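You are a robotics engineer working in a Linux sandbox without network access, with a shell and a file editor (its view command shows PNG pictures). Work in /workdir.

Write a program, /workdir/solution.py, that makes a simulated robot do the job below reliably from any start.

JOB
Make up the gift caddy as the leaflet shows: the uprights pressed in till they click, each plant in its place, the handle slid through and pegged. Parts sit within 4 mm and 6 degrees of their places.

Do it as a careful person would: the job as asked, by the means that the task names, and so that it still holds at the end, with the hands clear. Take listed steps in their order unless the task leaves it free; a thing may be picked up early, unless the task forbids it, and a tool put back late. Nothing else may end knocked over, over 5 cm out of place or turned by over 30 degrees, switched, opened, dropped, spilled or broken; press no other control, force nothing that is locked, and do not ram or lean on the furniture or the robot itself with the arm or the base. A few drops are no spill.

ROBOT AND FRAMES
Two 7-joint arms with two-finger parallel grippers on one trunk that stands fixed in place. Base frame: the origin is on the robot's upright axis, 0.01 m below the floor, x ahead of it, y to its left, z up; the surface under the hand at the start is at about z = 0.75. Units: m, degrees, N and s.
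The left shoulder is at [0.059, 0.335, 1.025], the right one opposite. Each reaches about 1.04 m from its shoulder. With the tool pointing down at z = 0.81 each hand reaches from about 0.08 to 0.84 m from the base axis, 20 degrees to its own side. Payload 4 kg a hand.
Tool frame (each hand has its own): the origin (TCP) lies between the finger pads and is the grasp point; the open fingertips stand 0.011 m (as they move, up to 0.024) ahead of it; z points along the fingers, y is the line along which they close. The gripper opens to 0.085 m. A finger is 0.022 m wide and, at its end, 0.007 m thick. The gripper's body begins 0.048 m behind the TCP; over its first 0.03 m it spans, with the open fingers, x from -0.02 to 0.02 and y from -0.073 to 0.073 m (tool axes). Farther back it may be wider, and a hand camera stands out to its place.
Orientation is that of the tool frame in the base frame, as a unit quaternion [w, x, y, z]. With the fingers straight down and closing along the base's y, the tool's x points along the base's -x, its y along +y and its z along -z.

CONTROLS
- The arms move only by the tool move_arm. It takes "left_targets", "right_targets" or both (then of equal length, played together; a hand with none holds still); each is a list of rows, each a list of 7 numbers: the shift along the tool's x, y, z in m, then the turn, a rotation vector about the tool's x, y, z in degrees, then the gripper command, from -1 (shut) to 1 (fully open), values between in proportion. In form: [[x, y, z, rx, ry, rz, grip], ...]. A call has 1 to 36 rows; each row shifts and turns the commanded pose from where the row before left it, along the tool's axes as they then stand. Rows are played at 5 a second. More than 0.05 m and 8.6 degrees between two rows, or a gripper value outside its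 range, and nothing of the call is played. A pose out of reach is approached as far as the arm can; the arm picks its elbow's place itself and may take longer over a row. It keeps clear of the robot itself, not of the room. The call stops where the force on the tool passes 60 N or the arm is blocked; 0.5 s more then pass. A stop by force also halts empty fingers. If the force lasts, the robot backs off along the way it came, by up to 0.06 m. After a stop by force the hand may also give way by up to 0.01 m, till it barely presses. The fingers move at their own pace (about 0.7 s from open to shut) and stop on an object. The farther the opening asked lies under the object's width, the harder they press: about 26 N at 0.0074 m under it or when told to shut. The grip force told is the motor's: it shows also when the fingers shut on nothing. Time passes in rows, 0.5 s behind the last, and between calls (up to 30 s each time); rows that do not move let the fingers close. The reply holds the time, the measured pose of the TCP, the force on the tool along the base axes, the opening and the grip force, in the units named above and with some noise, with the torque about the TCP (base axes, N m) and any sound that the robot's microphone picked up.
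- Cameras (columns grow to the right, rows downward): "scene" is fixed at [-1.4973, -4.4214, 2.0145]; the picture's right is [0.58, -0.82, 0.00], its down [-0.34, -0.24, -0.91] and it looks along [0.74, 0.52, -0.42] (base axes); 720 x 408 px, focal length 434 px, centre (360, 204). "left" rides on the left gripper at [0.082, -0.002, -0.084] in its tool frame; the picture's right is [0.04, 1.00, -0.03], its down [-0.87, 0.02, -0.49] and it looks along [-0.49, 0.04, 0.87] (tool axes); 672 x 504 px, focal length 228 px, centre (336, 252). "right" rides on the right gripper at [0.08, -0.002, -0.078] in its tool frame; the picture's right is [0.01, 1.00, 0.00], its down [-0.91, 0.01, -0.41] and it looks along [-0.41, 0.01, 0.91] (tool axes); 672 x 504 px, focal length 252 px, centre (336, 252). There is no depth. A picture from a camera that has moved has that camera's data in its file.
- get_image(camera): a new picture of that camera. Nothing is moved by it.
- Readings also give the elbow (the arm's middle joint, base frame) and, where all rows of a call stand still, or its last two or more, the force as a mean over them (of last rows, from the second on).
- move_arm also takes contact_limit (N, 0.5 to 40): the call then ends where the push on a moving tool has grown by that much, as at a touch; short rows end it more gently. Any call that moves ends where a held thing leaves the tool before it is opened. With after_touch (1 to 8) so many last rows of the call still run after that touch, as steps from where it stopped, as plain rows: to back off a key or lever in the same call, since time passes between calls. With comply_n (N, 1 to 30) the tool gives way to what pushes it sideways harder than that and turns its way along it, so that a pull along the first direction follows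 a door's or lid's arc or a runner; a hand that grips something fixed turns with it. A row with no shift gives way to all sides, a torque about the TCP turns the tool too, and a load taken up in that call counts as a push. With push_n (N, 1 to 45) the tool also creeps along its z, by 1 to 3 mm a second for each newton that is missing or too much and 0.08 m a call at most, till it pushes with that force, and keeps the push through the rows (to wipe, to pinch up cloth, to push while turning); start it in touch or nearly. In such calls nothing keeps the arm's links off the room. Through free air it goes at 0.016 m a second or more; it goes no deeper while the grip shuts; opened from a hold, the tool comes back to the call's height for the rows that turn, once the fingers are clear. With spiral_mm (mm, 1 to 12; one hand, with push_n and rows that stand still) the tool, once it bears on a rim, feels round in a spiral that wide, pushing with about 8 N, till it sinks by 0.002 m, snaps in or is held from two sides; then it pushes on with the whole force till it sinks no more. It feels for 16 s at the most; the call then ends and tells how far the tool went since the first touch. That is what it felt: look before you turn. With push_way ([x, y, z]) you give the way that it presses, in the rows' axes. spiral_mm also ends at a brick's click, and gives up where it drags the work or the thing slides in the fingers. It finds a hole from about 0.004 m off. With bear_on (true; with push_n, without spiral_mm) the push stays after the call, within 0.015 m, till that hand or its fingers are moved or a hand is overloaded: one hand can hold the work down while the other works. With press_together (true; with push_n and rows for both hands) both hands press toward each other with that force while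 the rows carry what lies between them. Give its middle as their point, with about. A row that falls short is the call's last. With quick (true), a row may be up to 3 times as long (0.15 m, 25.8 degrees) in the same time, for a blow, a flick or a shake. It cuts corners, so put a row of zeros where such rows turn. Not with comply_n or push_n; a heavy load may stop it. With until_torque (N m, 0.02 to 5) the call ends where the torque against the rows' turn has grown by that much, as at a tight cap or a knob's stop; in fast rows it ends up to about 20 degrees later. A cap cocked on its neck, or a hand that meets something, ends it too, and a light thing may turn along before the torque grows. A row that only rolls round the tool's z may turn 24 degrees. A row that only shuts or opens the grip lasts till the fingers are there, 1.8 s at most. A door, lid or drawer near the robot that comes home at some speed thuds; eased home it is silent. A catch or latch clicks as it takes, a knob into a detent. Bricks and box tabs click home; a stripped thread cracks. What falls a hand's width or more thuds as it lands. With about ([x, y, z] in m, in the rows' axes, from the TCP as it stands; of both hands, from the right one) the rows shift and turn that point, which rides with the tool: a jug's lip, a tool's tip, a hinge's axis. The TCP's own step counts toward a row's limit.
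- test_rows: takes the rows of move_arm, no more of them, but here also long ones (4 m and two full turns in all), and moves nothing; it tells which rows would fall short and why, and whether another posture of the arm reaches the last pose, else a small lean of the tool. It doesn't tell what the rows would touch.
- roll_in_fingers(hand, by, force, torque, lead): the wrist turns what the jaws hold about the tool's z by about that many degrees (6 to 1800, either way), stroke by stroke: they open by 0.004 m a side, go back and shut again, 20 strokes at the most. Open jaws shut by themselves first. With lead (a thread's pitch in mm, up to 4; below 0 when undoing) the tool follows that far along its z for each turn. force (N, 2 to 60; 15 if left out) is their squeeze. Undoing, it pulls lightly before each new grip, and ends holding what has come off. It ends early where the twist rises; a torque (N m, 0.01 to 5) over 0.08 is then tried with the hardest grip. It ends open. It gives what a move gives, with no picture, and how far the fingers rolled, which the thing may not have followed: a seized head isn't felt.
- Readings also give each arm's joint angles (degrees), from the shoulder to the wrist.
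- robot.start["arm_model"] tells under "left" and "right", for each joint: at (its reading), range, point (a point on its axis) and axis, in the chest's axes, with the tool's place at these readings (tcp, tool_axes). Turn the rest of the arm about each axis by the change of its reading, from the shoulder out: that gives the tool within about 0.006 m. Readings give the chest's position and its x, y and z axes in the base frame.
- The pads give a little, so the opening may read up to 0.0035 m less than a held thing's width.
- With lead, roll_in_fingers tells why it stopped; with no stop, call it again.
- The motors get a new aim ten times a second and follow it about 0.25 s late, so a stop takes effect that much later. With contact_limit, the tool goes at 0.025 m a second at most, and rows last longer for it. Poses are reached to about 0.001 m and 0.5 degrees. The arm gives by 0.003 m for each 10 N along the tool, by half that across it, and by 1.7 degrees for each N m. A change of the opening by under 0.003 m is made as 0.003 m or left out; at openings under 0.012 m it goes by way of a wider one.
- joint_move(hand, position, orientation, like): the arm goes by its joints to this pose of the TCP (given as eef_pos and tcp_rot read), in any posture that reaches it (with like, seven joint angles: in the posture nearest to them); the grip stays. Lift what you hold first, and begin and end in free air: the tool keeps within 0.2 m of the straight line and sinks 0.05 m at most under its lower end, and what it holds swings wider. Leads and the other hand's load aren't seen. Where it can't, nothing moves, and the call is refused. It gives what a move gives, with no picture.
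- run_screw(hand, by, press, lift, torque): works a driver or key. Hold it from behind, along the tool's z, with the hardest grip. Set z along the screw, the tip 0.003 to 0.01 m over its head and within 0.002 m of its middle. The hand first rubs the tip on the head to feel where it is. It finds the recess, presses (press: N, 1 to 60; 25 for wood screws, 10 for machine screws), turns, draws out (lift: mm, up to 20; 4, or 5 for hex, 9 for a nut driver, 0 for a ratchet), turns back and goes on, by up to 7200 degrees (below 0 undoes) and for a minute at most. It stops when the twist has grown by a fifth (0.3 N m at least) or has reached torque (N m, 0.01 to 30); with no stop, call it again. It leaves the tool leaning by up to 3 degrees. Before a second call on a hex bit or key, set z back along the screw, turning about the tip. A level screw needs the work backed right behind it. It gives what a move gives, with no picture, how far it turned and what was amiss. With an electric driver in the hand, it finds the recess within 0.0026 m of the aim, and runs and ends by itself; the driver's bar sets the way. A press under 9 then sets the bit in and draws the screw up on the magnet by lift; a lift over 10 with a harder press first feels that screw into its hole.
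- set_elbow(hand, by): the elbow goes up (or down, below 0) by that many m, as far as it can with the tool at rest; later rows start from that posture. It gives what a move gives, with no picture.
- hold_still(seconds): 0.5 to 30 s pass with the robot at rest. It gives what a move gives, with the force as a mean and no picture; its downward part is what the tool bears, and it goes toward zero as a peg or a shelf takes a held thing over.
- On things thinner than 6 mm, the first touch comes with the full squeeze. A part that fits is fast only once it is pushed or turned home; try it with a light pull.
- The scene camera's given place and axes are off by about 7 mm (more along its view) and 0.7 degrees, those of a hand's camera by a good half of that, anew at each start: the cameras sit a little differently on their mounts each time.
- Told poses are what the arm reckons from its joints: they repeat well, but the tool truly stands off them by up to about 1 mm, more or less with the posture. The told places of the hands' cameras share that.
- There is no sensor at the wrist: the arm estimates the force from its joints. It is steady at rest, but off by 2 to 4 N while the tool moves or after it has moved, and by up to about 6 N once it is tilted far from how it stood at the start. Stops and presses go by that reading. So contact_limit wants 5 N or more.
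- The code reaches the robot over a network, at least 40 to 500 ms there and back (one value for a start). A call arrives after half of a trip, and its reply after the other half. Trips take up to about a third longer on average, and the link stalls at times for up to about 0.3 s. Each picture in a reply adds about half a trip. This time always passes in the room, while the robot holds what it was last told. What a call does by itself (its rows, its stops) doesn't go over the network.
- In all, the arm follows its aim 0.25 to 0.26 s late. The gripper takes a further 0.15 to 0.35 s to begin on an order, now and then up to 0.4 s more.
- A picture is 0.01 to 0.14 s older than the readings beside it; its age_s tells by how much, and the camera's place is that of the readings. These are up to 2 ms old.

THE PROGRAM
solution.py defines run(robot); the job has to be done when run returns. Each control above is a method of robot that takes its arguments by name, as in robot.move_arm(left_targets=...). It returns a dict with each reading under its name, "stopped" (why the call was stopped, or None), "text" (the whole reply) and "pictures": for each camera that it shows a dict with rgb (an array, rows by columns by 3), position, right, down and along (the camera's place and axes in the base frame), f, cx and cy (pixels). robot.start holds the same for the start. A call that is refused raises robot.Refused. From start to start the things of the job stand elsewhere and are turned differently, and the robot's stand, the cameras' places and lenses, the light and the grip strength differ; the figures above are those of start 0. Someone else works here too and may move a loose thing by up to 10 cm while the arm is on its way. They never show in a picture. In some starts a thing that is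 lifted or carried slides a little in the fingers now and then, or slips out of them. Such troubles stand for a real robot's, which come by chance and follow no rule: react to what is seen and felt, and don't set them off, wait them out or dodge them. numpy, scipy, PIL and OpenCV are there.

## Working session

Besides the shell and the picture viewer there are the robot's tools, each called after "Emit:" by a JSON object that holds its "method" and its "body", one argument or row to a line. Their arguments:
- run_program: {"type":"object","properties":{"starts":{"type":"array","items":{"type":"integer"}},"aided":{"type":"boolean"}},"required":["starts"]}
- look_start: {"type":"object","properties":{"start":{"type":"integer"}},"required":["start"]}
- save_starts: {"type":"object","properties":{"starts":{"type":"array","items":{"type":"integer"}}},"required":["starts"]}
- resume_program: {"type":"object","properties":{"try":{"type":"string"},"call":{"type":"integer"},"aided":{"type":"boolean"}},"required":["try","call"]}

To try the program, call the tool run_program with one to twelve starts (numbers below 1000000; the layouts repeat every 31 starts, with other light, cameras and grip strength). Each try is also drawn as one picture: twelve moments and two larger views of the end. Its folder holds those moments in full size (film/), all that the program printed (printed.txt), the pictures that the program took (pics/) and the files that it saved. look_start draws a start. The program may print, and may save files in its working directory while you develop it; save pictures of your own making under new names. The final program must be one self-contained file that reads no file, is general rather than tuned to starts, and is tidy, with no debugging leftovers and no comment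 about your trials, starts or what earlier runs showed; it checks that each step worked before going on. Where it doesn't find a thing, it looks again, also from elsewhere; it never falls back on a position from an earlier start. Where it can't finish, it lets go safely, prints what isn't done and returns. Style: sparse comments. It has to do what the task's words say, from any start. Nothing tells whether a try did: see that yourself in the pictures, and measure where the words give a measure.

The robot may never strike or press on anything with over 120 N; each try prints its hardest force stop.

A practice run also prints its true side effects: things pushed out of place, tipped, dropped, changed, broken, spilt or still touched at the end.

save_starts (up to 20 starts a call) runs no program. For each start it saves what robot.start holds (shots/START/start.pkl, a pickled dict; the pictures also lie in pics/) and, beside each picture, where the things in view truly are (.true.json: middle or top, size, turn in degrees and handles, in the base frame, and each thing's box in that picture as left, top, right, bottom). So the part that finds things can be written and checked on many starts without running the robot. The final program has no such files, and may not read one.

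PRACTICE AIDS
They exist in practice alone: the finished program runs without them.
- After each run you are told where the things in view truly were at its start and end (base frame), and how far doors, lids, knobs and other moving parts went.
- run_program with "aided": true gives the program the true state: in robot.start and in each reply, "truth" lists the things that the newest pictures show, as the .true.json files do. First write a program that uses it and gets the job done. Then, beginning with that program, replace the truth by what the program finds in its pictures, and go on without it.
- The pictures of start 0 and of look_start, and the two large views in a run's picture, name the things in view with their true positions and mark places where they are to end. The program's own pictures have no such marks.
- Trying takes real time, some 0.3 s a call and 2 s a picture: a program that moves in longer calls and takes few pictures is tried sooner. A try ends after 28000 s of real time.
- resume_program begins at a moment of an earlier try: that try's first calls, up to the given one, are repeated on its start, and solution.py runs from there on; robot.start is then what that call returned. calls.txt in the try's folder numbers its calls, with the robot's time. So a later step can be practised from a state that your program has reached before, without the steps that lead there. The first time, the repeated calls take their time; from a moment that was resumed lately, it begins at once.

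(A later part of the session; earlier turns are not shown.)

```bash
cd /workdir/dev; cat p3_arm.py; cat p5_plan.py
```

```text
# ---------------------------------------------------------------- the arms

class Trouble(Exception):
    """A step didn't go as planned."""


class NoWay(Trouble):
    """No free way to a pose was found."""


def note(*words):
    pass


class Arm:
    """`hold` is the held thing's pose in the tool, `grasp` the Grip on it, `haven` the last pose in free air,
    `bound` where the hand was last sent and `mishaps` where it had been sent when things went wrong."""

    def __init__(self, rig, name):
        self.rig, self.name = rig, name
        start = rig.reply
        axes = np.array(start["chest axes"], float).T
        self.shoulder = np.array(start["chest position"]) + axes @ np.array([0.059, 0.333 * SIDE[name], 0.0])
        self.chain = Chain(SIDE[name], self.shoulder)
        self.aim = self.pose
        self.opening = float(np.clip(self.width, 0, OPEN))
        self.lens = Lens()
        self.mounts, self.mishaps, self.bound = [], [], self.pose
        self.held = self.hold = self.grasp = self.haven = None
        self.held_width = 0.0

    def reading(self, key):
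        return self.rig.reply[f"{self.name}_{key}"]

    @property
    def pose(self):
        w, x, y, z = self.reading("tcp_rot")
        return frame(self.reading("eef_pos"), Rotation.from_quat([x, y, z, w]).as_matrix())

    @property
    def width(self):
        return float(self.reading("grip_width"))

    @property
    def force(self):
        return np.array(self.reading("contact_force"), float)

    @property
    def told_mount(self):
        mounts = np.array(self.mounts)
        return frame(mounts[:, :3, 3].mean(0), Rotation.from_matrix(mounts[:, :3, :3]).mean().as_matrix())

    @property
    def mount(self):
        return self.told_mount @ self.lens.correction

    @property
    def joints(self):
        return np.array(self.reading("joint angles"), float)

    @property
    def squeeze(self):
        return float(self.reading("grip_force"))

    @property
    def empty(self):
        return self.squeeze < 6 or self.width < 0.6 * self.held_width

    @property
    def slid(self):
        return abs(self.width - self.held_width)

    def shyness(self, poses):
        """The cost of trying again what has gone wrong before."""
        return sum((1.5 * np.exp(-(((poses - T) * (2, 2, 2, 25)) ** 2).sum((1, 2))) for T in self.mishaps), np.zeros(len(poses)))

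    def solid(self):
        T, elbow = self.pose, np.array(self.reading("elbow"))
        wrist = carry(T, (0, 0, -WRIST_TO_TCP))
        return ((hand_solid(self.width) + HAND_FITTINGS).at(T) + rod(wrist, elbow, 0.056)
                + rod(elbow, self.shoulder, 0.056) + rod(self.shoulder, self.shoulder - 0.3 * Z, 0.056))

    def rows(self, poses):
        """The rows, in the controller's steps of 0.1 mm and 0.1 degrees, and the pose at which they end."""
        rows, last = [], self.aim
        for T in poses:
            step = inv(last) @ T
            shift, spin = step[:3, 3].round(4), rotvec(step[:3, :3]).round(1)
            rows.append([float(v) for v in (*shift, *spin, 2 * self.opening / OPEN - 1)])
            last = last @ frame(shift, turn(spin, 1))
        return rows, last

    def play(self, poses, loaded=False, **options):
        """Runs through the poses; returns why it stopped early, or None."""
        for i in range(0, len(poses), 36):
            rows, end = self.rows(poses[i:i + 36])
            reply = self.rig.call("move_arm", **{f"{self.name}_targets": rows}, **options)
            short = next((f"{k}: {v}" for k, v in reply.items() if "out of reach" in k), None)
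            why = reply["stopped"] or short
            off = inv(end) @ self.pose
            if why or (not loaded and (dist(off[:3, 3]) > 0.003 or dist(rotvec(off[:3, :3])) > 1.5)):
                self.aim = self.pose
            else:
                self.aim = end @ frame(off[:3, 3] * 0.2 * (not loaded), turn(rotvec(off[:3, :3]), 0.2 * (not loaded)))
            self.rig.mind_loads()
            if why:
                return why
        return None

    def line(self, goal, step=0.04, degrees=7.0, **options):
        return self.play(blend(self.aim, goal, step, degrees), **options)

    def shift(self, by, step=0.04, **options):
        return self.line(shifted(self.aim, by), step, **options)

    def close_in(self, goal, tip, way):
        """Comes up to a pose along `way` in stages, taking out the arm's sideways lag at `tip` (tool frame)."""
        why = self.line(shifted(goal, -0.015 * way), 0.02, 4.0)
        for step in (0.006, 0.005, 0.004):
            lag = carry(self.pose, tip) - carry(goal, tip)
            why = why or self.shift(step * way - 0.6 * (lag - way * (lag @ way)), 0.003, loaded=True)
        note("poise", (carry(self.pose, tip) - carry(goal, tip)) * 1000)
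        return why

    def feel(self, goal, step):
        """Goes towards a pose till it meets something; a stop after which nothing pushes back doesn't count."""
        way, before = unit(goal[:3, 3] - self.aim[:3, 3]), self.force
        for _ in range(3):
            why = self.shift(way * ((goal - self.aim)[:3, 3] @ way), step, contact_limit=7, loaded=True)
            note("feel", bool(why), (goal - self.pose)[:3, 3] @ way * 1000, self.force - before)
            if not why or (before - self.force) @ way > 3.5 or (goal - self.pose)[:3, 3] @ way < 0.007:
                return

    def take(self, thing):
        self.held, self.hold, self.held_width = thing, inv(self.pose) @ thing.pose, self.width

    def balls(self):
        hand = hand_balls(round(self.width * 1000), 0.025)
        load = self.held.shape.solid.at(self.hold, self.held.scale).balls(0.025) if self.held else (hand[0][:0], hand[1][:0])
        return np.r_[hand[0], load[0]], np.r_[hand[1], load[1]]

    def rest(self, rows=1, **options):
        return self.play([self.aim] * rows, **options)

    def grip(self, opening, **options):
        self.opening = float(np.clip(opening, 0, OPEN))
        self.rest(2, **options)
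        return self.width

    def snug(self):
        """Closes step by step till the pads hold, short of their full force."""
        while self.opening > 0.025 and (self.squeeze < 11 or self.width - self.opening < 0.0035):
            self.grip(self.opening - 0.0055 if self.squeeze < 11 else self.width - 0.0066)

    def let_go(self, opening):
        self.held = None
        self.grip(max(opening, self.width + 0.006), loaded=True)

    def swing_to(self, goal, joints):
        """Goes by the joints; returns why it didn't get there, or None."""
        x, y, z, w = Rotation.from_matrix(goal[:3, :3]).as_quat()
        try:
            reply = self.rig.call("joint_move", hand=self.name, position=[float(v) for v in goal[:3, 3]],
                                  orientation=[float(v) for v in (w, x, y, z)], like=[float(v) for v in joints])
        except self.rig.robot.Refused as refusal:
            return f"refused: {refusal}"
        off = inv(goal) @ self.pose
        arrived = not reply["stopped"] and dist(off[:3, 3]) < 0.004 and dist(rotvec(off[:3, :3])) < 2
        self.aim = goal if arrived else self.pose
        self.rig.mind_loads()
        return reply["stopped"]

    def snap(self):
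        picture = self.rig.call("get_image", camera=self.name)["pictures"][self.name]
        return self.view_of(picture)

    def view_of(self, picture):
        U, _, V = np.linalg.svd(np.c_[picture["right"], picture["down"], picture["along"]])
        told = frame(picture["position"], U @ V)
        self.mounts.append(inv(self.pose) @ told)
        tool = told @ inv(self.told_mount)
        blind = hand_solid(self.width).at(tool) + self.rig.arms[OTHER[self.name]].solid()
        return View(self.lens, picture, told, tool, blind)


class Rig:
    def __init__(self, robot):
        self.robot, self.reply = robot, dict(robot.start)
        self.heard = []
        self.arms = {hand: Arm(self, hand) for hand in HANDS}

    @property
    def clicked(self):
        return any("snap" in sound or "click" in sound for sound in self.heard)

    def call(self, control, **arguments):
        reply = getattr(self.robot, control)(**arguments)
        self.reply.update(reply)
        for arm in self.arms.values():
            if arm.held:
                arm.held.pose = arm.pose @ arm.hold
        self.heard += [str(reply["heard"])] if reply.get("heard") else []
        return reply

    def mind_loads(self):
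        for arm in self.arms.values():
            if arm.held and arm.empty:
                thing, arm.held = arm.held, None
                arm.rest(4, loaded=True)
                if arm.empty:
                    raise Trouble(f"the {thing.shape.name} slipped out of the fingers")
                arm.held = thing


# ---------------------------------------------------------------- planning

STAND = box((-0.25, -0.45, 0), (0.18, 0.45, 0.76)) + rod((-0.13, 0, 0.7), (-0.13, 0, 1.6), 0.06)
BEST_STANCE = 3.5
BAR_RUN = BAR_END + SLOT_X + 0.03


def spread(poses, points):
    return np.einsum("nij,kj->nki", poses[:, :3, :3], points) + poses[:, None, :3, 3]


def room(poses, balls, obstacles):
    """The clearance of balls that ride with the tool, for each pose."""
    return (obstacles.distance(spread(poses, balls[0])) - balls[1]).min(1)


def elbow_room(arm, joints, obstacles):
    links, radii = arm.chain.balls(*arm.chain.forward(joints)[1:])
    return (obstacles.distance(links) - radii).min(-1)


def stances(arm, ways, opening, obstacles, count=100):
    """The best ways (rows of poses, the first in free air): their indices, the joints at their starts and their worth."""
    q, worth = arm.chain.styles(ways)
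    able = np.flatnonzero(worth.max(1) > -np.inf)
    worth -= arm.shyness(ways[:, 0])[:, None]
    gap = np.min([room(poses, hand_balls(round(opening * 1000)), obstacles) for poses in ways[able, 1:].swapaxes(0, 1)], 0)
    worth[able] += np.where(gap > 0.001, 2 * np.minimum(gap / 0.007, 1) + 0.5 * np.minimum(gap / 0.02, 1), -np.inf)[:, None]
    way, style = np.unravel_index(np.argsort(-worth, axis=None)[:count], worth.shape)
    keep = (worth[way, style] > -np.inf) & (elbow_room(arm, q[way, style], obstacles).min(1) > 0.005)
    return way[keep], q[way, style][keep, 0], worth[way, style][keep]


def raised(poses, by):
    """Poses drawn out of the work: upward, or backward where one finger is lower than the other."""
    return shifted(poses, by * np.where(np.abs(poses[..., 2:3, 1]) < 0.2, Z, -poses[..., :3, 2]))


def pick_opening(grip, scale):
    return min(grip.width * scale + (0.016 if grip.width > 0.04 else 0.024), OPEN)


def put_opening(grip, scale):
    return grip.width * scale + 0.009


class Errand:
    """A thing's way to a seat, or to a spot on the bench. `pick_turn` and `turn` choose among its like sides,
    `mouth` is the seat's depth and `short` how far from home the hand has to leave it."""

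    def __init__(self, scene, thing, seat=None, spot=None):
        self.scene, self.thing, self.seat, self.spot = scene, thing, seat, spot
        shape = thing.shape
        self.sliding = bool(seat) and shape is BAR
        self.pick_lift = 0.11 if shape is UPRIGHT else 0.15
        self.lift = {UPRIGHT: 0.1, BAR: 0.04, PEG: 0.06}.get(shape, 0.15) if seat else 0.15
        self.mouth = {UPRIGHT: CADDY_TOP - SLOT_FLOOR, PEG: PIN}.get(shape, CADDY_TOP - POT_FLOOR) * thing.scale * bool(seat)
        self.plain = thing.pose[2, 2] > 0.99
        self.worth = -np.inf
        self.arm = self.grip = self.pick_turn = self.pick_joints = self.turn = self.joints = self.short = None

    @property
    def place(self):
        return self.scene.place(self.seat) if self.seat else self.spot

    @property
    def home(self):
        return self.place @ self.turn

    @property
    def height(self):
        return self.thing.pose[2, 3] - self.home[2, 3]

    def tool(self, up):
        return shifted(self.home, up * Z) @ inv(self.arm.hold)

    def picks(self, arm, grip, obstacles):
        thing = self.thing
        poses = thing.pose @ thing.shape.turns @ grip.pose(thing.scale)
        ways = np.stack([raised(poses, self.pick_lift), raised(poses, 0.05), poses], 1)
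        way, joints, worth = stances(arm, ways, pick_opening(grip, thing.scale), obstacles)
        return way, joints, worth - 3 * np.abs(poses[way, 2, 1])

    def puts(self, arm, tool, opening, obstacles):
        """Stances for setting the thing down with the tool at that pose in its frame, each with how far short it stops."""
        shape, s = self.thing.shape, self.thing.scale
        homes = self.place @ shape.turns
        out = -homes[:, :3, 0] if self.sliding else Z
        out_of_view = self.sliding * 10 * max(np.linalg.norm(spread(homes, [SLOT_X * X]) - arm.shoulder * (1, -1, 1), axis=2).max() - 0.85, 0)
        found = []
        for k, short in enumerate({UPRIGHT: (0,), BAR: (0, 0.038 * s), PEG: (0.003, 0.017 * s)}.get(shape, (0, 0.016)) if self.seat else (0,)):
            ends = shifted(homes @ tool, short * out)
            run = [shifted(homes @ tool, t * BAR_RUN * s * out) for t in (1, 0.7, 0.4)] if self.sliding else [shifted(ends, self.lift * Z)]
            way, joints, worth = stances(arm, np.stack(run + [raised(ends, self.lift / 2), ends], 1), opening, obstacles)
            found.append((way, joints, worth - 0.8 * k - out_of_view, np.full(len(way), short)))
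        return [np.concatenate(column) for column in zip(*found)]

    def pair(self, arm, grip, tool, picks, obstacles):
        """Keeps the best match of these pick stances with a put stance, if it beats the plan so far."""
        way, joints, worth = picks
        put_way, put_joints, put_worth, short = self.puts(arm, tool, put_opening(grip, self.thing.scale), obstacles)
        apart = np.abs(joints[:, None] - put_joints)
        total = worth[:, None] + put_worth - apart.max(2) / 400 - apart.sum(2) / 1200 - grip.cost
        total[(joints[:, None, [1, 5]] * put_joints[:, [1, 5]] < 0).any(2)] -= 3
        if total.max(initial=-np.inf) > self.worth:
            i, j = np.unravel_index(total.argmax(), total.shape)
            turns = self.thing.shape.turns
            self.worth, self.arm, self.grip, self.pick_turn, self.pick_joints = total[i, j], arm, grip, turns[way[i]], joints[i]
            self.turn, self.joints, self.short = turns[put_way[j]], put_joints[j], short[j]

    def plan(self, arms):
        thing = self.thing
        obstacles = self.scene.obstacles(thing) + STAND
        for arm in arms:
            if arm.held is thing:
                self.plain = False
                self.pair(arm, arm.grasp, inv(arm.hold), ([0], arm.joints[None], np.full(1, 3.0)), obstacles)
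                return self
        for grip, arm in itertools.product(thing.shape.grips, arms):
            if 2 * BEST_STANCE - grip.cost > self.worth:
                picks = self.picks(arm, grip, obstacles)
                if len(picks[0]):
                    self.pair(arm, grip, grip.pose(thing.scale), picks, obstacles)
        return self


class Stroke(Errand):
    """A further push of the handle once it is in the uprights."""
    GRIPS = bar_grips(-0.141, -0.085, -0.03, 0.03, 0.085, 0.141)

    def plan(self, arms):
        bar, gap = self.thing, self.place[:3, 3] - self.thing.pose[:3, 3]
        forward = frame(R=turn(Z, 180 * (gap @ self.place[:3, 0] < 0)))
        bar.pose = bar.like(self.place @ forward)
        obstacles = self.scene.obstacles(bar) + STAND
        options = list(itertools.product(self.GRIPS, BAR.turns[::2], (1, 0.6, 0.3)))
        starts = np.array([bar.pose @ side @ grip.pose(bar.scale) for grip, side, _ in options])
        run = [shifted(starts, t * np.outer([part for *_, part in options], gap)) for t in np.linspace(0, 1, 8)]
        ways = np.stack([raised(starts, self.pick_lift), raised(starts, 0.05), *run, raised(run[-1], self.lift)], 1)
        for arm in arms:
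            for way, joints, worth in zip(*stances(arm, ways, 0.04, obstacles, 2000)):
                grip, side, part = options[way]
                if worth - grip.cost + 5 * part > self.worth:
                    self.worth, self.arm, self.grip, self.pick_joints = worth - grip.cost + 5 * part, arm, grip, joints
                    self.pick_turn, self.turn, self.short = side, forward @ side, (1 - part) * dist(gap)
        return self


def best_order(scene, arms):
    """The seats whose turn it is, in the order that leaves the hands the most room."""
    @lru_cache(None)
    def leeway(seat, filled):
        s, best = scene.scale, -np.inf
        obstacles = scene.obstacles() + STAND + scene.filling(filled)
        errand = Errand(scene, Thing(seat.shape, frame(), s), seat)
        for grip, arm in itertools.product(seat.shape.grips, arms):
            if BEST_STANCE - grip.cost > best:
                best = (errand.puts(arm, grip.pose(s), put_opening(grip, s), obstacles)[2] - grip.cost).max(initial=best)
        return round(best, 1)

    orders = itertools.permutations(sorted(scene.due, key=lambda seat: -scene.place(seat)[0, 3]))
    return max(orders, key=lambda seats: sorted(leeway(seat, frozenset(seats[:k])) for k, seat in enumerate(seats)))


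def hemmed_in(scene, thing, arms):
    """Whether a loose thing would be hard to take once the caddy is full."""
    errand, obstacles = Errand(scene, thing), scene.obstacles(*scene.loose) + STAND + scene.filling(scene.seats)
    return not any((errand.picks(arm, grip, obstacles)[2] > 1).any() for grip, arm in itertools.product(thing.shape.grips, arms))


def relay(scene, thing, seats, arms, rng):
    """An errand to a bare spot, where possible one from which the thing can be taken to one of the seats."""
    shape, fallback = thing.shape, None
    obstacles = solid_of(scene.things, thing) + scene.clutter + scene.leaflet.solid
    spots = scene.bare[np.argsort(np.linalg.norm(scene.bare - (*scene.caddy.pose[:2, 3] * (0.8, 0.5), scene.table), axis=1)
                                  + rng.uniform(0, 0.2, len(scene.bare)))]
    tries = 0
    for spot in spots:
        rest = shape.rests[tries // 20]
        moved = Thing(shape, frame(spot, turn(Z, rng.uniform(0, 360))) @ frame(rest[:3, 3] * thing.scale, rest[:3, :3]), thing.scale)
        points, radii = moved.solid.balls()
        if (obstacles.distance(points) - radii).min() > 0.025 and scene.caddy.solid.distance(points).min() > 0.05:
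            first = Errand(scene, thing, spot=moved.pose).plan(arms)
            if not first.plain or thing.pose[2, 3] > scene.table + 0.015:
                fallback = max(first, fallback or first, key=lambda e: e.worth)
            if first.arm and all(Errand(scene, moved, seat).plan(arms).arm for seat in seats[:1]):
                return first
            tries += 1
            if tries == 30:
                break
    return fallback


def press_stance(arms, top, obstacles):
    """The arm, pose and joints with which shut fingertips come down on a point."""
    axes = np.array([tool_down(yaw, pitch) for yaw in range(0, 360, 15) for pitch in leans(0, 12, 24, 36)])
    poses = np.array([frame(top - R @ press_tip(R), R) for R in axes])
    best = (-np.inf, None, None, None)
    for arm in arms:
        for way, joints, worth in zip(*stances(arm, np.stack([shifted(poses, 0.06 * Z), poses], 1), 0.0, obstacles, 2000)):
            worth -= angle(axes[way, :, 2], -Z) / 30 + np.abs(joints - arm.joints).max() / 100
            best = max(best, (worth, arm, poses[way], joints), key=lambda option: option[0])
    return best[1:]


def press_tip(R):
    return np.array([np.clip(-R[2, 0] * 0.1, -0.011, 0.011), 0, fingertip(0)])


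def vantages(arm, probes, wish, obstacles, cover):
    """Yields poses and joints, best first, from which the arm's camera sees the probes; `wish` rates directions."""
    sights = np.array([turn(Z, yaw) @ turn(Y, -rise)[:, 0] for rise in range(5, 86, 16)
                       for yaw in np.arange(0, 360, 20 / np.cos(np.radians(rise)))])
    target, least = probes.mean(0), 2.2 * np.linalg.norm(probes - probes.mean(0), axis=1).max()
    poses, bonus = [], []
    for sight, liking in zip(sights, wish(sights)):
        for reach in (0.14, 0.18, 0.23, 0.3, 0.4):
            eye = target + reach * sight
            if liking > -3 and reach > least and cover.hides(eye, probes).mean() < 0.3:
                axes = swing(Z, -sight) @ np.array(spins(10))
                poses += [frame(eye - R @ arm.mount[:3, 3], R) for R in axes]
                bonus += [liking - reach / 0.1 - 3 * cover.hides(eye, probes).mean()] * len(axes)
    poses = np.reshape(poses, (-1, 4, 4))
    ways = np.stack([shifted(poses, t * (Z - 0.5 * poses[:, :3, 2])) for t in (0, 0.07, 0.15)], 1)
    q, worth = arm.chain.styles(ways)
    _, elbow, wrist = arm.chain.forward(q[:, :, 0])
    crowding = np.maximum(0.28 - arm.chain.side * elbow[..., 1], 0) + np.maximum(0.2 - wrist[..., 0] - arm.chain.side * wrist[..., 1], 0)
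    worth += (bonus - arm.shyness(poses))[:, None] - np.abs(q[:, :, 0] - arm.joints).max(2) / 200 - crowding / 0.08
    given = []
    for k in np.argsort(-worth.max(1))[:(worth.max(1) > -np.inf).sum()]:
        joints = q[k, worth[k].argmax()]
        if all(np.abs(joints[0] - other).max() > 25 for other in given):
            if min(room(ways[k], hand_balls(85, 0.025), obstacles).min(), elbow_room(arm, joints, obstacles).min()) > 0.025:
                given.append(joints[0])
                yield poses[k], joints[0]


def route(chain, start, goal, balls, obstacles, loaded, rng):
    """Postures between which the arm can swing in straight joint moves; the goal is the last."""
    def survey(q):
        T, elbow, wrist = chain.forward(q)
        links, radii = chain.balls(elbow, wrist)
        points = spread(T, balls[0])
        gaps = obstacles.distance(np.concatenate([points, links], 1)) - np.r_[balls[1], radii]
        return T, gaps.min(1), (points[..., 2] - balls[1]).min(1)

    both = np.array([start, goal])
    ends, end_gap, end_low = survey(both)
    lean = angle(ends[:, :3, 2], -Z).max() + (25 if loaded else 120)

    def fine(q):
        T, gap, low = survey(q)
        away = np.linalg.norm(T[:, None, :3, 3] - ends[:, :3, 3], axis=-1) + np.abs(q[:, None] - both).max(-1) / 1000
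        need = np.minimum((end_gap - 0.003 + 0.1 * away).min(1), 0.025)
        return (gap > need) & (low > min(end_low.min() - 0.015, 0.96)) & (angle(T[:, :3, 2], -Z) < lean)

    def direct(a, b):
        """Whether joint_move takes the straight way between postures."""
        p = chain.forward(a[..., None, :] + np.linspace(0, 1, 9)[:, None] * (b - a)[..., None, :])[0][..., :3, 3]
        p = p - p[..., :1, :]
        line = unit(p[..., -1:, :])
        along = np.clip((p * line).sum(-1), 0, np.linalg.norm(p[..., -1:, :], axis=-1))
        bulge = np.linalg.norm(p - along[..., None] * line, axis=-1).max(-1)
        return (bulge < 0.16) & (p[..., 2].min(-1) > np.minimum(p[..., -1, 2], 0) - 0.035)

    def passable(a, b):
        return fine(np.linspace(a, b, int(np.abs(a - b).max() / 4) + 4)).all()

    def drawn_back(T, q, count):
        """Postures like q with the hand raised and drawn back."""
        by = rng.uniform(0, 0.3, (count, 1)) * (Z - T[:3, 2] * rng.uniform(0, 1, (count, 1)) + rng.normal(0, 0.15, (count, 3)))
        options = chain.inverse(shifted(T, by)[:, None], chain.STYLES)
        return options[np.arange(count), np.abs(options - q).max(2).argmin(1)]

    if direct(start, goal) and passable(start, goal):
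        return [goal]
    nodes, free, blocked = both, set(), {(0, 1)}
    for scatter in (4, 10, 20, 30):
        near, far = (np.r_[[q] * 20, drawn_back(T, q, 180)] for T, q in zip(ends, both))
        t = np.clip(rng.uniform(-0.25, 1.25, (200, 1)) + rng.normal(0, scatter / 120, (200, 7)), 0, 1)
        fresh = rng.permutation(near + t * (far - near) + rng.normal(size=(200, 7)) * scatter * rng.uniform(0, 1, (200, 1)))
        fresh = fresh[chain.ease(fresh) > -0.1]
        nodes = np.r_[nodes, fresh[fine(fresh)][:45]]
        cost = (np.linalg.norm(nodes[:, None] - nodes, axis=-1) + 30) * direct(*np.broadcast_arrays(nodes[:, None], nodes))
        for hop in blocked:
            cost[hop] = cost[hop[::-1]] = 0
        for _ in range(150):
            length, before = dijkstra(cost, indices=0, return_predecessors=True)
            if np.isinf(length[1]):
                break
            path = [1]
            while path[0]:
                path.insert(0, before[path[0]])
            for hop in zip(path, path[1:]):
                if hop not in free and not passable(*nodes[list(hop)]):
                    blocked.add(hop)
                    cost[hop] = cost[hop[::-1]] = 0
                    cost[list(hop)] *= 1.03
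                    break
                free.add(hop)
            else:
                return list(nodes[path[1:]])
    return None
```

```bash
cd /workdir/dev; cat p2b_parts.py; cat p2_vision.py
```

```text
# ---------------------------------------------------------------- the kit's shapes, at their nominal size

def edge(p, q, m, n, crease, step):
    """Samples of an edge: point, tangent, both faces' normals, and whether it shows even as a mere crease."""
    count, span = max(int(dist(p, q) / step) + 1, min(int(dist(p, q) / step * 2.5), 8)), np.subtract(q, p)
    return [np.r_[p + span * t, unit(span), m, n, crease] for t in (np.arange(count) + 0.5) / count]


def loft(ring_a, ring_b, ends=(True, True), sides=True, creases=False, step=0.005):
    """The edges between two polygons. Seen from ring_b's side they run anticlockwise round a body, clockwise round a hole."""
    a, b = np.array(ring_a, float), np.array(ring_b, float)
    axis, walls = unit(b.mean(0) - a.mean(0)), unit(np.cross(np.roll(a, -1, 0) - a, b - a))
    rows = []
    for i in range(len(a)):
        rows += edge(a[i - 1], a[i], walls[i - 1], -axis, False, step) * ends[0]
        rows += edge(b[i - 1], b[i], walls[i - 1], axis, creases, step) * ends[1]
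        rows += edge(a[i], b[i], walls[i - 1], walls[i], False, step) * sides
    return np.array(rows)


def oblong(a, b, centre=(0, 0)):
    return np.array([(-a, -b), (a, -b), (a, b), (-a, b)]) + centre


def circle(radius, centre=(0, 0), count=24):
    t = np.arange(count) * 2 * np.pi / count
    return np.c_[np.cos(t), np.sin(t)] * radius * (1 + 3.3 / count ** 2) + centre


def prism(polygon, low, high, axis=2, **options):
    rings = [np.roll(np.c_[polygon, np.full(len(polygon), v)], axis + 1, 1) for v in (low, high)]
    return loft(*rings, **options)


class Shape:
    """`cover` is what of the solid is surely opaque, `core` are points well inside it, `turns` leave it the same
    and `rests` are the ways to set it down."""

    def __init__(self, name, stuff, solid, outline, cover=None, core=(), turns=(np.eye(3),), grips=(), rests=(np.eye(4),)):
        self.name, self.stuff, self.solid, self.outline = name, stuff, solid, np.concatenate(outline)
        self.cover, self.core, self.rests = cover or solid, np.array(core), rests
        self.grips = sorted(grips, key=lambda grip: grip.cost)
        self.turns, self.round = np.array([frame(R=R) for R in turns]), len(turns) > 4
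        corners = solid.balls()[0] if len(solid.radius) else np.zeros((1, 3))
        self.middle, self.size = (corners.max(0) + corners.min(0)) / 2, np.ptp(corners, axis=0)


class Grip:
    """The pads close along `across` on `spot`, and their tips reach `past` it. The tool leans about that line."""

    def __init__(self, spot, across, towards, lean, width, past, cost=0.0):
        self.spot, self.lean, self.width, self.past = np.array(spot), lean, width, past
        self.axes = turn(across, lean) @ np.c_[np.cross(across, towards), across, towards]
        self.cost = cost + abs(lean) / 60

    def pose(self, scale):
        """The tool in the thing's frame."""
        return frame(self.spot * scale + (self.past - fingertip(self.width * scale)) * self.axes[:, 2], self.axes)


def shallow(spot, across, towards, lean, width, depth, cost):
    """A grip on something flat: the fingertips' leading corners go `depth` past the spot."""
    x = turn(across, lean) @ np.cross(across, towards)
    aside = 0.011 * (x * np.sign(x @ towards) if abs(lean) > 40 else abs(x @ towards) * np.array(towards))
    return Grip(np.add(spot, np.multiply(depth, towards)) - aside, across, towards, lean, width, 0.0, cost)


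def bar_grips(*spots):
    return [shallow((x, 0, 0), s * across, towards, lean, width, depth, cost) for x in spots
            for across, towards, width, depth, cost in ((Y, -Z, 0.016, 0.007, 0.0), (Z, Y, 0.02, 0.0055, 1.0))
            for s in (1, -1) for lean in leans(0, 12, 24, 36)]


def leans(*sizes):
    return sorted({s * size for size in sizes for s in (1, -1)})


def spins(count):
    return [turn(Z, k * 360 / count) for k in range(count)]


CADDY_TOP, POT_FLOOR, SLOT_X, SLOT_FLOOR = 0.040, 0.006, 0.1133, 0.0055
POT_X, POT_Y = 0.068, 0.044
UPRIGHT_TOP, WINDOW_Z, IN_HOLDER = 0.188, 0.160, 0.004
BAR_END, BAR_HOLE = 0.154, 0.133
PIN, PEG_TOP = 0.0267, 0.0432
WALLS = dict(ends=(False, False), step=0.0018)
RIM = dict(ends=(False, True), sides=False, creases=True)

CADDY = Shape(
    "caddy", "green", box((-0.128, -0.082, 0), (0.128, 0.082, CADDY_TOP)),
    [prism(oblong(0.128, 0.082), 0, CADDY_TOP, ends=(False, True), creases=True, step=0.007)]
    + [prism(circle(0.02635, (x, y))[::-1], 0, CADDY_TOP, step=0.01, **RIM) for x in (-POT_X, 0, POT_X) for y in (-POT_Y, POT_Y)]
    + [prism(oblong(0.0063, 0.0285, (x, 0))[::-1], 0, CADDY_TOP, **RIM) for x in (-SLOT_X, SLOT_X)],
    core=list(itertools.product((-0.12, -0.1, -0.034, 0.034, 0.1, 0.12), (-0.074, 0.074), (0.037,))), turns=spins(2))
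UPRIGHT = Shape(
    "upright", "wood", box((-0.006, -0.028, 0), (0.006, 0.028, 0.171)) + box((-0.006, -0.019, 0.171), (0.006, 0.019, UPRIGHT_TOP)),
    [prism([(-0.028, 0), (0.028, 0), (0.028, 0.171), (0.014, UPRIGHT_TOP), (-0.014, UPRIGHT_TOP), (-0.028, 0.171)],
           -0.006, 0.006, 0, step=0.004),
     prism(oblong(0.0085, 0.0105, (0, WINDOW_Z))[::-1], -0.006, 0.006, 0, sides=False, step=0.003)],
    union([box((-0.006, -0.028, 0), (0.006, 0.028, 0.1495)), box((-0.006, -0.014, 0.1705), (0.006, 0.014, UPRIGHT_TOP))]
          + [box((-0.006, s * 0.0085, 0.1495), (0.006, s * 0.028, 0.171)) for s in (1, -1)]),
    list(itertools.product((0,), (-0.018, 0.018), np.arange(0.05, 0.18, 0.02))), spins(2),
    [Grip((0, 0, 0.168), X, -Z, lean, 0.012, 0.024) for lean in leans(0, 12, 24, 36, 50)]
    + [Grip((0, 0, 0.156), Y, -Z, lean, 0.056, 0.016, 0.4) for lean in leans(0, 12, 24, 36)]
    + [shallow((0, 0, 0.15), s * Y, X, s * lean, 0.056, 0.004, 0.5) for s in (1, -1) for lean in (25, 41, 53, 65)]
    + [shallow((0, 0, z), s * Y, X, lean, 0.056, 0.004, 1.5) for z in (0.06, 0.094, 0.13) for s in (1, -1) for lean in leans(0, 25)],
    [frame(), frame((0.094, 0, 0.006), turn(Y, -90))])
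BAR = Shape(
    "handle", "wood", box((-BAR_END, -0.008, -0.01), (BAR_END, 0.008, 0.01)),
    [prism(oblong(0.008, 0.01), -BAR_END, BAR_END, 0, step=0.004)]
    + [prism(circle(0.00355, (x, 0), 12)[::-s], -s * 0.01, s * 0.01, **RIM) for x in (-BAR_HOLE, BAR_HOLE) for s in (1, -1)],
    None, np.outer(np.linspace(-0.145, 0.145, 16), X), spins(2) + [turn(X, 180), turn(Y, 180)],
    bar_grips(-0.141), [frame(0.01 * Z), frame(0.008 * Z, turn(X, 90))])
PEG = Shape(
    "peg", "red", drum(0.008, PIN, PEG_TOP) + drum(0.0028, 0, PIN),
    [prism(circle(0.008), PIN + 0.001, PEG_TOP - 0.001, **WALLS), prism(circle(0.0028), 0.0015, PIN, **WALLS),
     prism(circle(0.0076), PIN + 0.0004, PEG_TOP - 0.0004, sides=False),
     prism(circle(0.0023, count=16), 0.0004, PIN, ends=(True, False), sides=False)],
    drum(0.0072, PIN + 0.0005, PEG_TOP - 0.0005) + drum(0.002, 0.001, PIN), np.c_[circle(0.003, count=4), np.full(4, 0.035)], spins(24),
    [Grip((x, 0, 0.035), Y, -Z, lean, 0.016, 0.006, abs(x) * 50) for x in (-0.003, 0, 0.003) for lean in leans(0, 12, 24, 35, 45, 58)]
    + [shallow((0, 0, 0.036), s * Y, X, s * lean, 0.016, 0.005, 0.5 if lean > 40 else 2.0)
       for s in (1, -1) for lean in (-25, 0, 25, 45, 58, 70)],
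    [frame(), frame((0.02, 0, 0.008), turn(Y, -90))])
POT = loft(np.c_[circle(0.02025), np.zeros(24)], np.c_[circle(0.027), np.full(24, 0.052)], ends=(True, False), step=0.004)
POT_RINGS = np.array([(x, y, z) for z, r, n in ((0.002, 0.014, 8), (0.052, 0.021, 16), (0.1, 0.004, 4)) for x, y in circle(r, count=n)])
WHITE, PURPLE, RED = PLANTS = [
    Shape(name, "plant", drum(0.023, 0, 0.03) + drum(0.028, 0.03, top - 0.015) + drum(0.023, 0.1, top), [POT], drum(0.027, 0.055, top - 0.01),
          [(x, y, z) for z, r in ((0.048, 0.017), (0.06, 0.012), (0.08, 0.006)) for x, y in circle(r, count=6)], spins(24),
          [Grip((0, 0, top - 0.04), Y, -Z, lean, 0.053, 0.02) for lean in leans(0, 12, 24, 36, 50)]
          + [Grip((0, 0, z), Y, -Z, lean, 0.053, 0.014, 0.5) for z in (0.044, 0.075) for lean in leans(65, 80, 110)],
          [frame(), frame((0.06, 0, 0.0201), turn(Y, -83))])
    for name, top in (("white heather", 0.1335), ("purple heather", 0.139), ("red cyclamen", 0.1175))]
PADS = Shape("pads", "plant", NOTHING, [
    edge(np.multiply(p, (1, s, 1)), np.multiply(q, (1, s, 1)), np.multiply(m, (1, s, 1)), X, True, 0.0015)
    for s in (1, -1) for p, q, m in [((0.011, 0.0440, -0.025), (0.011, 0.0440, 0.004), Y),
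                                     ((0.011, 0.04925, -0.025), (0.011, 0.04925, -0.004), -Y),
                                     ((0.011, 0.0452, -0.0268), (0.011, 0.0482, -0.0268), Z),
                                     ((-0.011, 0.0426, -0.02), (-0.011, 0.0426, 0.005), -Y),
                                     ((-0.006, 0.0426, 0.0104), (0.006, 0.0426, 0.0104), Z)]])
LEAN = turn(Y, 29.5)
SHEET = prism(oblong(0.21, 0.146, (0, 0.146)), 0, 0.002, 0, step=0.01)
SHEET[:, :12] = (SHEET[:, :12].reshape(-1, 3) @ LEAN.T).reshape(-1, 12)
LEAFLET = Shape("leaflet", "paper", box((0, -0.213, -0.004), (0.006, 0.213, 0.298)).at(frame(R=LEAN)), [SHEET], NOTHING)


class Thing:
    def __init__(self, shape, pose, scale=1.0):
        self.shape, self.pose, self.scale = shape, pose, scale

    @property
    def middle(self):
        return self.point(*self.shape.middle)

    @property
    def solid(self):
        return self.shape.solid.at(self.pose, self.scale)

    def near(self, point, radius):
        """The same thing with only that part of its outline."""
        shape = copy(self.shape)
        shape.outline = shape.outline[np.linalg.norm(carry(self.pose, shape.outline[:, :3] * self.scale) - point, axis=1) < radius]
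        return Thing(shape, self.pose, self.scale)

    def point(self, *local):
        return carry(self.pose, np.multiply(local, self.scale))

    def like(self, pose):
        """That one of its like sides whose axes are nearest to the pose's."""
        sides = self.pose @ self.shape.turns
        return sides[(sides[:, :3, :3] * pose[:3, :3]).sum((1, 2)).argmax()]


# ---------------------------------------------------------------- finding things

def hull(views, stuff, points, cover=NOTHING):
    """Near 1 where the views agree on that stuff and none looks through to the bench."""
    flat = np.reshape(points, (-1, 3))
    yes, seen, solid = np.zeros(len(flat)), np.full(len(flat), 0.1), np.ones(len(flat))
    others = {"paper": ["bench"], "bench": ["pale"], "wood": ["bench", "pale", "green"]}.get(stuff, ["bench", "pale"])
    for view in views:
        k = np.flatnonzero(solid > 0.05)
        pixels, masks = view.project(flat[k]), view.masks
        weight = sample(view.clear, pixels) * np.minimum(0.55 / np.linalg.norm(flat[k] - view.eye, axis=-1), 1) ** 2
        weight[weight > 0] *= ~cover.hides(view.eye, flat[k[weight > 0]], 0.004)
        behind = view.on_level(pixels, 0.74)[:, 0]
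        weight *= behind < WALL if stuff == "wood" else 1  # the brick wall looks like wood
        solid[k] *= 1 - 0.6 * weight * sample(np.max([masks[o] for o in others], 0) * (1 - masks[stuff]), pixels)
        weight *= behind > 0.21 if stuff == "plant" else 1  # and the robot's stand is as dark as a pot
        yes[k] += weight * sample(masks[stuff], pixels)
        seen[k] += weight
    return (solid * np.minimum(1.3 * yes / seen, 1)).astype(np.float32).reshape(np.shape(points)[:-1])


def search(views, stuff, solid, levels, table, yaws=(0,), count=1, apart=0.03, area=BENCH, cover=NOTHING, step=0.003):
    """Slides a solid over the bench; returns the best places as (score, pose)."""
    if count < 1:
        return []
    radius = (np.abs(solid.centre[:, :2]).sum(1) + np.linalg.norm(solid.half, axis=1) + solid.radius).max() + 0.02
    radius = np.ceil(radius / step) * step
    slices = [hull(views, stuff, ground(*area, step, table + z), cover) for z in levels]
    best, best_yaw = np.full(slices[0].shape, -1.0), np.zeros(slices[0].shape)
    for yaw in yaws:
        score = 0
        for z, seen in zip(levels, slices):
            d = solid.at(frame(R=turn(Z, yaw))).distance(ground((-radius,) * 2, (radius + step / 2,) * 2, step, z))
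            inside, outside = d < 0.001, (d > 0.005) & (d < 0.015)
            score = score + cv2.filter2D(seen, -1, (inside / inside.sum() - outside / outside.sum()).astype(np.float32),
                                         borderType=cv2.BORDER_CONSTANT) / len(levels)
        best_yaw[score > best], best = yaw, np.maximum(best, score)
    grid, found = ground(*area, step, table), []
    for _ in range(count):
        k = np.unravel_index(best.argmax(), best.shape)
        found.append((float(best[k]), frame(grid[k], turn(Z, best_yaw[k]))))
        best[np.linalg.norm(grid - grid[k], axis=-1) < apart] = -1
    return found


def tumble(views, shape, scale, blob, obstacles, cover, rng):
    """Turns and shifts a shape till it fills a blob of its stuff; returns the best poses as (score, pose)."""
    step, reach = (0.002 if shape is PEG else 0.004), shape.size * scale / 2 + 0.016
    low = blob.min(0) - 0.02
    grid = np.stack(np.meshgrid(*map(np.arange, low, blob.max(0) + 0.02, [step] * 3), indexing="ij"), -1)
    seen = np.where(obstacles.distance(grid) < 0, -0.5, hull(views, shape.stuff, grid, cover))
    cloud = rng.uniform(-reach, reach, (20000, 3))
    depth = shape.solid.at(frame(-shape.middle * scale), scale).distance(cloud)
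    probes = np.r_[cloud[depth < 0][:100], cloud[(depth > 1.5 * step) & (depth < 4 * step)][:100]]

    def rate(at, R):
        cells = (probes @ R.as_matrix().swapaxes(1, 2) + at[:, None] - low) / step
        filled = ndimage.map_coordinates(seen, np.moveaxis(cells, -1, 0), order=1)
        return filled[:, :100].mean(1) - filled[:, 100:].clip(0).mean(1)

    at, R = rng.choice(blob, 6000), Rotation.from_quat(rng.normal(size=(6000, 4)))
    best = np.argsort(-rate(at, R))[:16]
    for size in np.geomspace(1, 0.1, 24):
        parents, jolt = np.repeat(best, 60), size * rng.uniform(0, 1, (960, 1)) * (np.arange(960)[:, None] % 60 > 0)
        at = at[parents] + R[parents].apply(rng.normal(size=(960, 3)) * jolt * reach / 4)
        R = R[parents] * Rotation.from_rotvec(rng.normal(size=(960, 3)) * jolt * reach / reach.max() * 0.6)
        scores = rate(at, R)
        best = scores.reshape(16, 60).argmax(1) + np.arange(0, 960, 60)
    return [(scores[k], frame(at[k], R[k].as_matrix()) @ frame(-shape.middle * scale)) for k in best[np.argsort(-scores[best])[:4]]]


class Edges:
    """Where a view shows a thing's edges, searched within `reach` pixels of where they should be."""

    def __init__(self, view, thing, reach, cover=NOTHING):
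        outline, T = thing.shape.outline, thing.pose
        points = carry(T, outline[:, :3] * thing.scale)
        tangent, m, n = (outline[:, k:k + 3] @ T[:3, :3].T for k in (3, 6, 9))
        sight = unit(view.eye - points)
        facing = np.stack([(m * sight).sum(1), (n * sight).sum(1)])
        keep = np.flatnonzero((facing.max(0) > 0) & ((facing.min(0) < 0) | (outline[:, 12] > 0))
                              & (np.abs((tangent * sight).sum(1)) < 0.97) & view.framed(view.project(points)))
        if thing.shape is not PADS:
            doubtful = keep[sample(view.clear, view.project(points[keep])) < 0.9]
            keep = np.setdiff1d(keep, doubtful[view.blind.hides(view.eye, points[doubtful], 0.0012)])
        outward = unit(m + n)[keep]
        keep = keep[~(cover + thing.shape.cover.at(T, thing.scale)).hides(view.eye, points[keep] + 0.0005 * outward)]
        pixels = view.project(points[keep])
        along = unit(view.project(points[keep] + 0.001 * tangent[keep]) - pixels)
        normal = along[:, ::-1] * (1, -1)
        body = np.where(outline[keep, 12:] > 0, m[keep], (m + n)[keep])
        normal *= np.sign((normal * (view.project(points[keep] + 0.0003 * body) - pixels)).sum(1, keepdims=True) + 1e-9)

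        offsets = np.arange(-reach - 3, reach + 3.1, 0.5)
        spots = pixels[:, None] + offsets[:, None] * normal[:, None]
        strip = np.mean([sample(view.smooth, spots + t * along[:, None]) for t in (-1, 0, 1)], 0)
        slope = np.linalg.norm(strip[:, 6:-4] - strip[:, 4:-6], axis=-1)
        slope = np.pad(slope, ((0, 0), (5, 5)))
        like = sample(view.masks[thing.shape.stuff], spots)
        inner, outer = np.roll(like, 5, 1), np.roll(like, -6, 1)
        peak = (slope >= np.roll(slope, 1, 1)) & (slope >= np.roll(slope, -1, 1)) & (np.abs(offsets) <= reach)
        score = peak * np.sqrt(slope) * (0.1 + inner) * (1.3 - outer) * np.exp(-(offsets / reach) ** 2)
        k, rows = score.argmax(1).clip(1, len(offsets) - 2), np.arange(len(keep))
        before, at, after = (slope[rows, k + d] for d in (-1, 0, 1))
        shift = offsets[k] + np.clip(0.25 * (after - before) / np.maximum(2 * at - before - after, 1e-6), -0.5, 0.5)
        good = (score[rows, k] > 0) & (at > 2.5) & view.framed(pixels + shift[:, None] * normal, 4)
        self.view, self.expected = view, len(keep)
        self.local, self.normal = outline[keep[good], :3], normal[good]
        self.target = ((pixels * normal).sum(1) + shift)[good]
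        self.weight = np.minimum(at / 10, 1)[good] ** 0.5 * (0.4 + 0.6 * inner[rows, k][good])

    def misses(self, pose, scale):
        return (self.view.project(carry(pose, self.local * scale)) * self.normal).sum(1) - self.target


def nudge(x):
    """A frame from a shift in mm and a turn in degrees."""
    return frame(np.multiply(x[:3], 0.001), turn(x[3:6], 1))


def solve(residuals, play, spread, start):
    """Robust least squares; `play` is how far each unknown may plausibly be from zero."""
    play = np.array(play, float) + 1e-9
    x = start / play
    for _ in range(5):
        r = residuals(x * play)
        J = np.stack([(residuals((x + 0.01 * e) * play) - r) / 0.01 for e in np.eye(len(x))], 1)
        w = 0.25 / (spread ** 2 + r ** 2)
        H = J.T @ (J * w[:, None]) + np.eye(len(x))
        x = x - np.linalg.solve(H, J.T @ (w * r) + x)
    return x * play


ON_BENCH = (20, 20, 0.2, 0.05, 0.05, 10)


def fit(views, thing, play=ON_BENCH, reaches=(8, 4, 2), cover=NOTHING, axes=None, stretch=0.0):
    """Moves the thing onto its edges in the views. Returns the share of its outline that was found there."""
    first, scale = thing.pose, thing.scale
    axes = frame(first[:3, 3]) if axes is None else axes

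    def pose(x):
        return axes @ nudge(x) @ inv(axes) @ first

    x = np.zeros(7)
    for reach in reaches:
        edges = [Edges(view, thing, reach, cover) for view in views]
        if sum(len(e.local) for e in edges) < 8:
            return 0.0
        x = solve(lambda x: np.concatenate([e.misses(pose(x), scale + x[6]) * e.weight for e in edges]), [*play, stretch], reach / 6, x)
        thing.pose, thing.scale = pose(x), scale + x[6]
    return sum((np.abs(e.misses(thing.pose, thing.scale)) < 0.8).sum() for e in edges) / sum(e.expected for e in edges)


def fit_bar(views, bar, cover, point):
    """Fits the threaded handle, which may have slid lengthwise, by its end nearest to a point."""
    side = np.sign((point - bar.middle) @ bar.pose[:3, 0])
    hole, tries = bar.point(side * BAR_HOLE, 0, 0.01), []
    for slide in leans(0, 0.003, 0.006, 0.009, 0.012, 0.015, 0.018):
        end = bar.near(hole, 0.05)
        end.pose = end.pose @ frame(slide * X)
        fit(views, end, (3, 1, 1, 0.2, 0.1, 0.1), (5, 3, 2), cover, frame(hole, bar.pose[:3, :3]))
        end.shape.outline = end.shape.outline[np.abs(end.shape.outline[:, 3]) < 0.99]
        tries.append((fit(views, copy(end), np.zeros(6), (3,), cover) - abs(slide) * 5, end.pose))
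    quality, bar.pose = max(tries, key=lambda pair: pair[0])
    return quality


def in_sight(views, thing, cover):
    """Whether enough of the thing's outline should show to go by."""
    return sum(Edges(view, thing, 2, cover).expected for view in views) > (20 if thing.shape is PEG else 45)


def register(view, thing, cover):
    """Takes out what is left of a view's error near a thing whose place is known."""
    seen = copy(thing)
    middle = carry(thing.pose, thing.shape.outline[:, :3].mean(0) * thing.scale)
    if fit([view], seen, (1.2, 1.2, 1.2, 0.1, 0.1, 0.1), (4, 2), cover, frame(middle)) > 0.4:
        view.told = thing.pose @ inv(seen.pose) @ view.told


def find_mount(views):
    """Shifts a camera till the open fingers are where it sees them."""
    view, ticks = views[0], np.arange(-0.015, 0.0151, 0.001)
    grey = cv2.GaussianBlur(np.median([v.smooth.mean(-1) for v in views], 0), (0, 0), 1.2)
    shifts = np.array(list(itertools.product(ticks[5:-5], ticks[5:-5], ticks)))
    contrast = 0
    for side in (1, -1):
        points = carry(view.tool, PADS.outline[:, :3] + side * 0.001 * PADS.outline[:, 6:9])
        contrast += side * np.log(sample(grey, view.project(points - (shifts @ view.camera[:3, :3].T)[:, None])) + 4).sum(1)
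    view.lens.correction = view.lens.correction @ frame(shifts[contrast.argmax()])


def settle(views, things, table, reaches):
    """Adjusts the cameras' mounts, the kit's size and the things on the bench together; returns the bench's height."""
    lenses = list(dict.fromkeys(v.lens for v in views))
    mounts, poses, scale = [lens.correction for lens in lenses], [t.pose for t in things], things[0].scale

    def apply(x):
        moves = x[2:].reshape(-1, 6)
        for lens, mount, move in zip(lenses, mounts, moves):
            lens.correction = mount @ nudge(move)
        for thing, pose, move in zip(things, poses, moves[len(lenses):]):
            thing.scale = scale + x[1]
            at = np.r_[pose[:2, 3], table + x[0] / 1000 + (pose[2, 3] - table) * thing.scale / scale]
            thing.pose = frame(at) @ nudge(move) @ frame(R=pose[:3, :3])

    def residuals(x):
        apply(x)
        return np.concatenate([e.misses(t.pose, t.scale) * e.weight for t, e in edges])

    play = [5, 0.03] + [3, 3, 3, 0.5, 0.5, 0.5] * len(lenses)
    play += [p for t in things for p in (5, 5, 0.1, *[1 if t.shape is UPRIGHT else 0.03] * 2, 3)]
    x = np.zeros(len(play))
    for reach in reaches:
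        edges = [(t, Edges(v, t, reach, union(o.solid for o in things if o is not t))) for t in things for v in views]
        edges += [(t, Edges(v, t, min(reach, 4))) for v in views for t in [Thing(PADS, v.tool)]]
        edges = [(t, e) for t, e in edges if len(e.local)]
        x = solve(residuals, play, reach / 6, x)
        apply(x)
    return table + x[0] / 1000


# ---------------------------------------------------------------- pictures

class Lens:
    """What is learnt about a hand camera: the error of its mount, its colour cast and the bench's brightness."""

    def __init__(self):
        self.correction, self.cast = np.eye(4), np.zeros(3, np.float32)


def ramp(x, low, high):
    return np.clip((x - low) / (high - low), 0, 1).astype(np.float32)


def tones(rgb):
    """Redness and blueness against green, and brightness, all as logarithms."""
    c = np.log(rgb.astype(np.float32) + 4)
    return np.stack([c[..., 0] - c[..., 1], c[..., 2] - c[..., 1], c.mean(-1)], -1)


class View:
    """A picture with its camera. `blind` is what of the robot may stand in its way."""

    def __init__(self, lens, picture, told, tool, blind):
        self.lens, self.told, self.tool, self.blind = lens, told, tool, blind
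        self.rgb = np.asarray(picture["rgb"], np.uint8)
        self.f, self.centre = float(picture["f"]), np.array([picture["cx"], picture["cy"]]) - 0.5
        self.size = np.array(self.rgb.shape[1::-1])

    @property
    def camera(self):
        return self.told @ self.lens.correction

    @property
    def eye(self):
        return self.camera[:3, 3]

    def project(self, points):
        q = carry(inv(self.camera), points)
        return np.where(q[..., 2:] > 0.02, q[..., :2] / np.maximum(q[..., 2:], 0.02) * self.f + self.centre, -999.0)

    def rays(self, pixels):
        flat = (pixels - self.centre) / self.f
        return unit(np.concatenate([flat, np.ones_like(flat[..., :1])], -1)) @ self.camera[:3, :3].T

    def on_level(self, pixels, z):
        rays = self.rays(pixels)
        return self.eye + rays * (z - self.eye[2]) / np.minimum(rays[..., 2:], -1e-3)

    def framed(self, pixels, margin=3):
        return ((pixels > margin) & (pixels < self.size - 1 - margin)).all(-1)

    @cached_property
    def clear(self):
        """1 where the robot is not in the picture."""
        u, v = np.meshgrid(*(np.arange(1.5, n, 4) for n in self.size))
        free = ~self.blind.hides(self.eye, self.on_level(np.stack([u, v], -1), 0.7), 0.002)
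        return cv2.erode(cv2.resize(free.astype(np.float32), tuple(self.size)), np.ones((3, 3)))

    @cached_property
    def smooth(self):
        return cv2.GaussianBlur(self.rgb.astype(np.float32), (0, 0), 0.7)

    @cached_property
    def masks(self):
        """How much each pixel looks like each kind of stuff, from 0 to 1."""
        a, b, light = np.moveaxis(tones(self.smooth) - self.lens.cast, -1, 0)
        gloom = cv2.morphologyEx(light, cv2.MORPH_OPEN, np.ones((7, 7)))
        lit = ramp(light, -1.2, -0.9)
        red = ramp(a, 0.38, 0.55) * ramp(a - b, 0.25, 0.4) * lit
        wood = ramp(a - b, 0.1, 0.2) * ramp(a, -0.05, 0.03) * lit * (1 - red)
        green = ramp(-a, 0.06, 0.13) * ramp(-b, -0.03, 0.03) * ramp(gloom, -1.1, -0.8)
        bench = ramp(b - a, 0.08, 0.16) * ramp(b, -0.03, 0.03) * ramp(gloom, -0.65, -0.4)
        pale = ramp(np.hypot(a, b), 0.13, 0.08) * ramp(gloom, -0.4, -0.2)
        bloom = ramp(a, 0.15, 0.3) * ramp(b, -0.02, 0.1)
        plant = np.maximum(ramp(gloom, -0.45, -0.7) * (1 - wood) * (1 - green), np.maximum(red, bloom))
        return dict(red=red, wood=wood, green=green, bench=bench, pale=pale, plant=plant, paper=pale * ramp(light, 0.15, 0.35))


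def sample(image, pixels):
    flat = np.reshape(pixels, (-1, 2)).astype(np.float32)
    maps = np.pad(flat, ((0, 1024 - len(flat) % 1024), (0, 0))).reshape(-1, 1024, 2)
    values = cv2.remap(image, maps, None, cv2.INTER_LINEAR).reshape((-1,) + image.shape[2:])
    return values[:len(flat)].reshape(np.shape(pixels)[:-1] + image.shape[2:])


def ground(low, high, step, z):
    """A grid of points on a level; x runs down its rows."""
    x, y = np.meshgrid(np.arange(low[0], high[0], step), np.arange(low[1], high[1], step), indexing="ij")
    return np.stack([x, y, np.full_like(x, z)], -1)


def crossing(eyes, rays):
    """The points nearest to bundles of rays (axis -2 runs over a bundle)."""
    across = np.eye(3) - rays[..., :, None] * rays[..., None, :]
    return np.linalg.solve(across.sum(-3) + 1e-9 * np.eye(3), (across @ eyes[..., None]).sum(-3))[..., 0]


BENCH, WIDE, WALL = ((0.28, -0.85), (0.96, 0.58)), ((0.24, -0.95), (1.04, 0.75)), 1.04


def balance(views, table):
    """Finds each camera's cast from the palest things, and its brightness from the bench."""
    for lens in dict.fromkeys(v.lens for v in views):
        own = [v for v in views if v.lens is lens]
        pixels = np.concatenate([cv2.blur(v.rgb, (3, 3))[::4, ::4].reshape(-1, 3) for v in own])
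        pale = tones(pixels[pixels.max(1) < 250])
        pale = pale[pale[:, 2] > np.percentile(pale[:, 2], 93)]
        grid = ground((0.42, -0.65), (0.8, 0.4), 0.01, table)
        bench = np.concatenate([sample(v.rgb, v.project(grid))[sample(v.clear, v.project(grid)) > 0.9] for v in own])
        bench = tones(bench) - np.median(pale, 0) * (1, 1, 0)
        blue = bench[:, 1] - bench[:, 0] >= np.percentile(bench[:, 1] - bench[:, 0], 55)
        lens.cast = np.r_[np.median(pale, 0)[:2], np.median(bench[blue, 2])].astype(np.float32)
```

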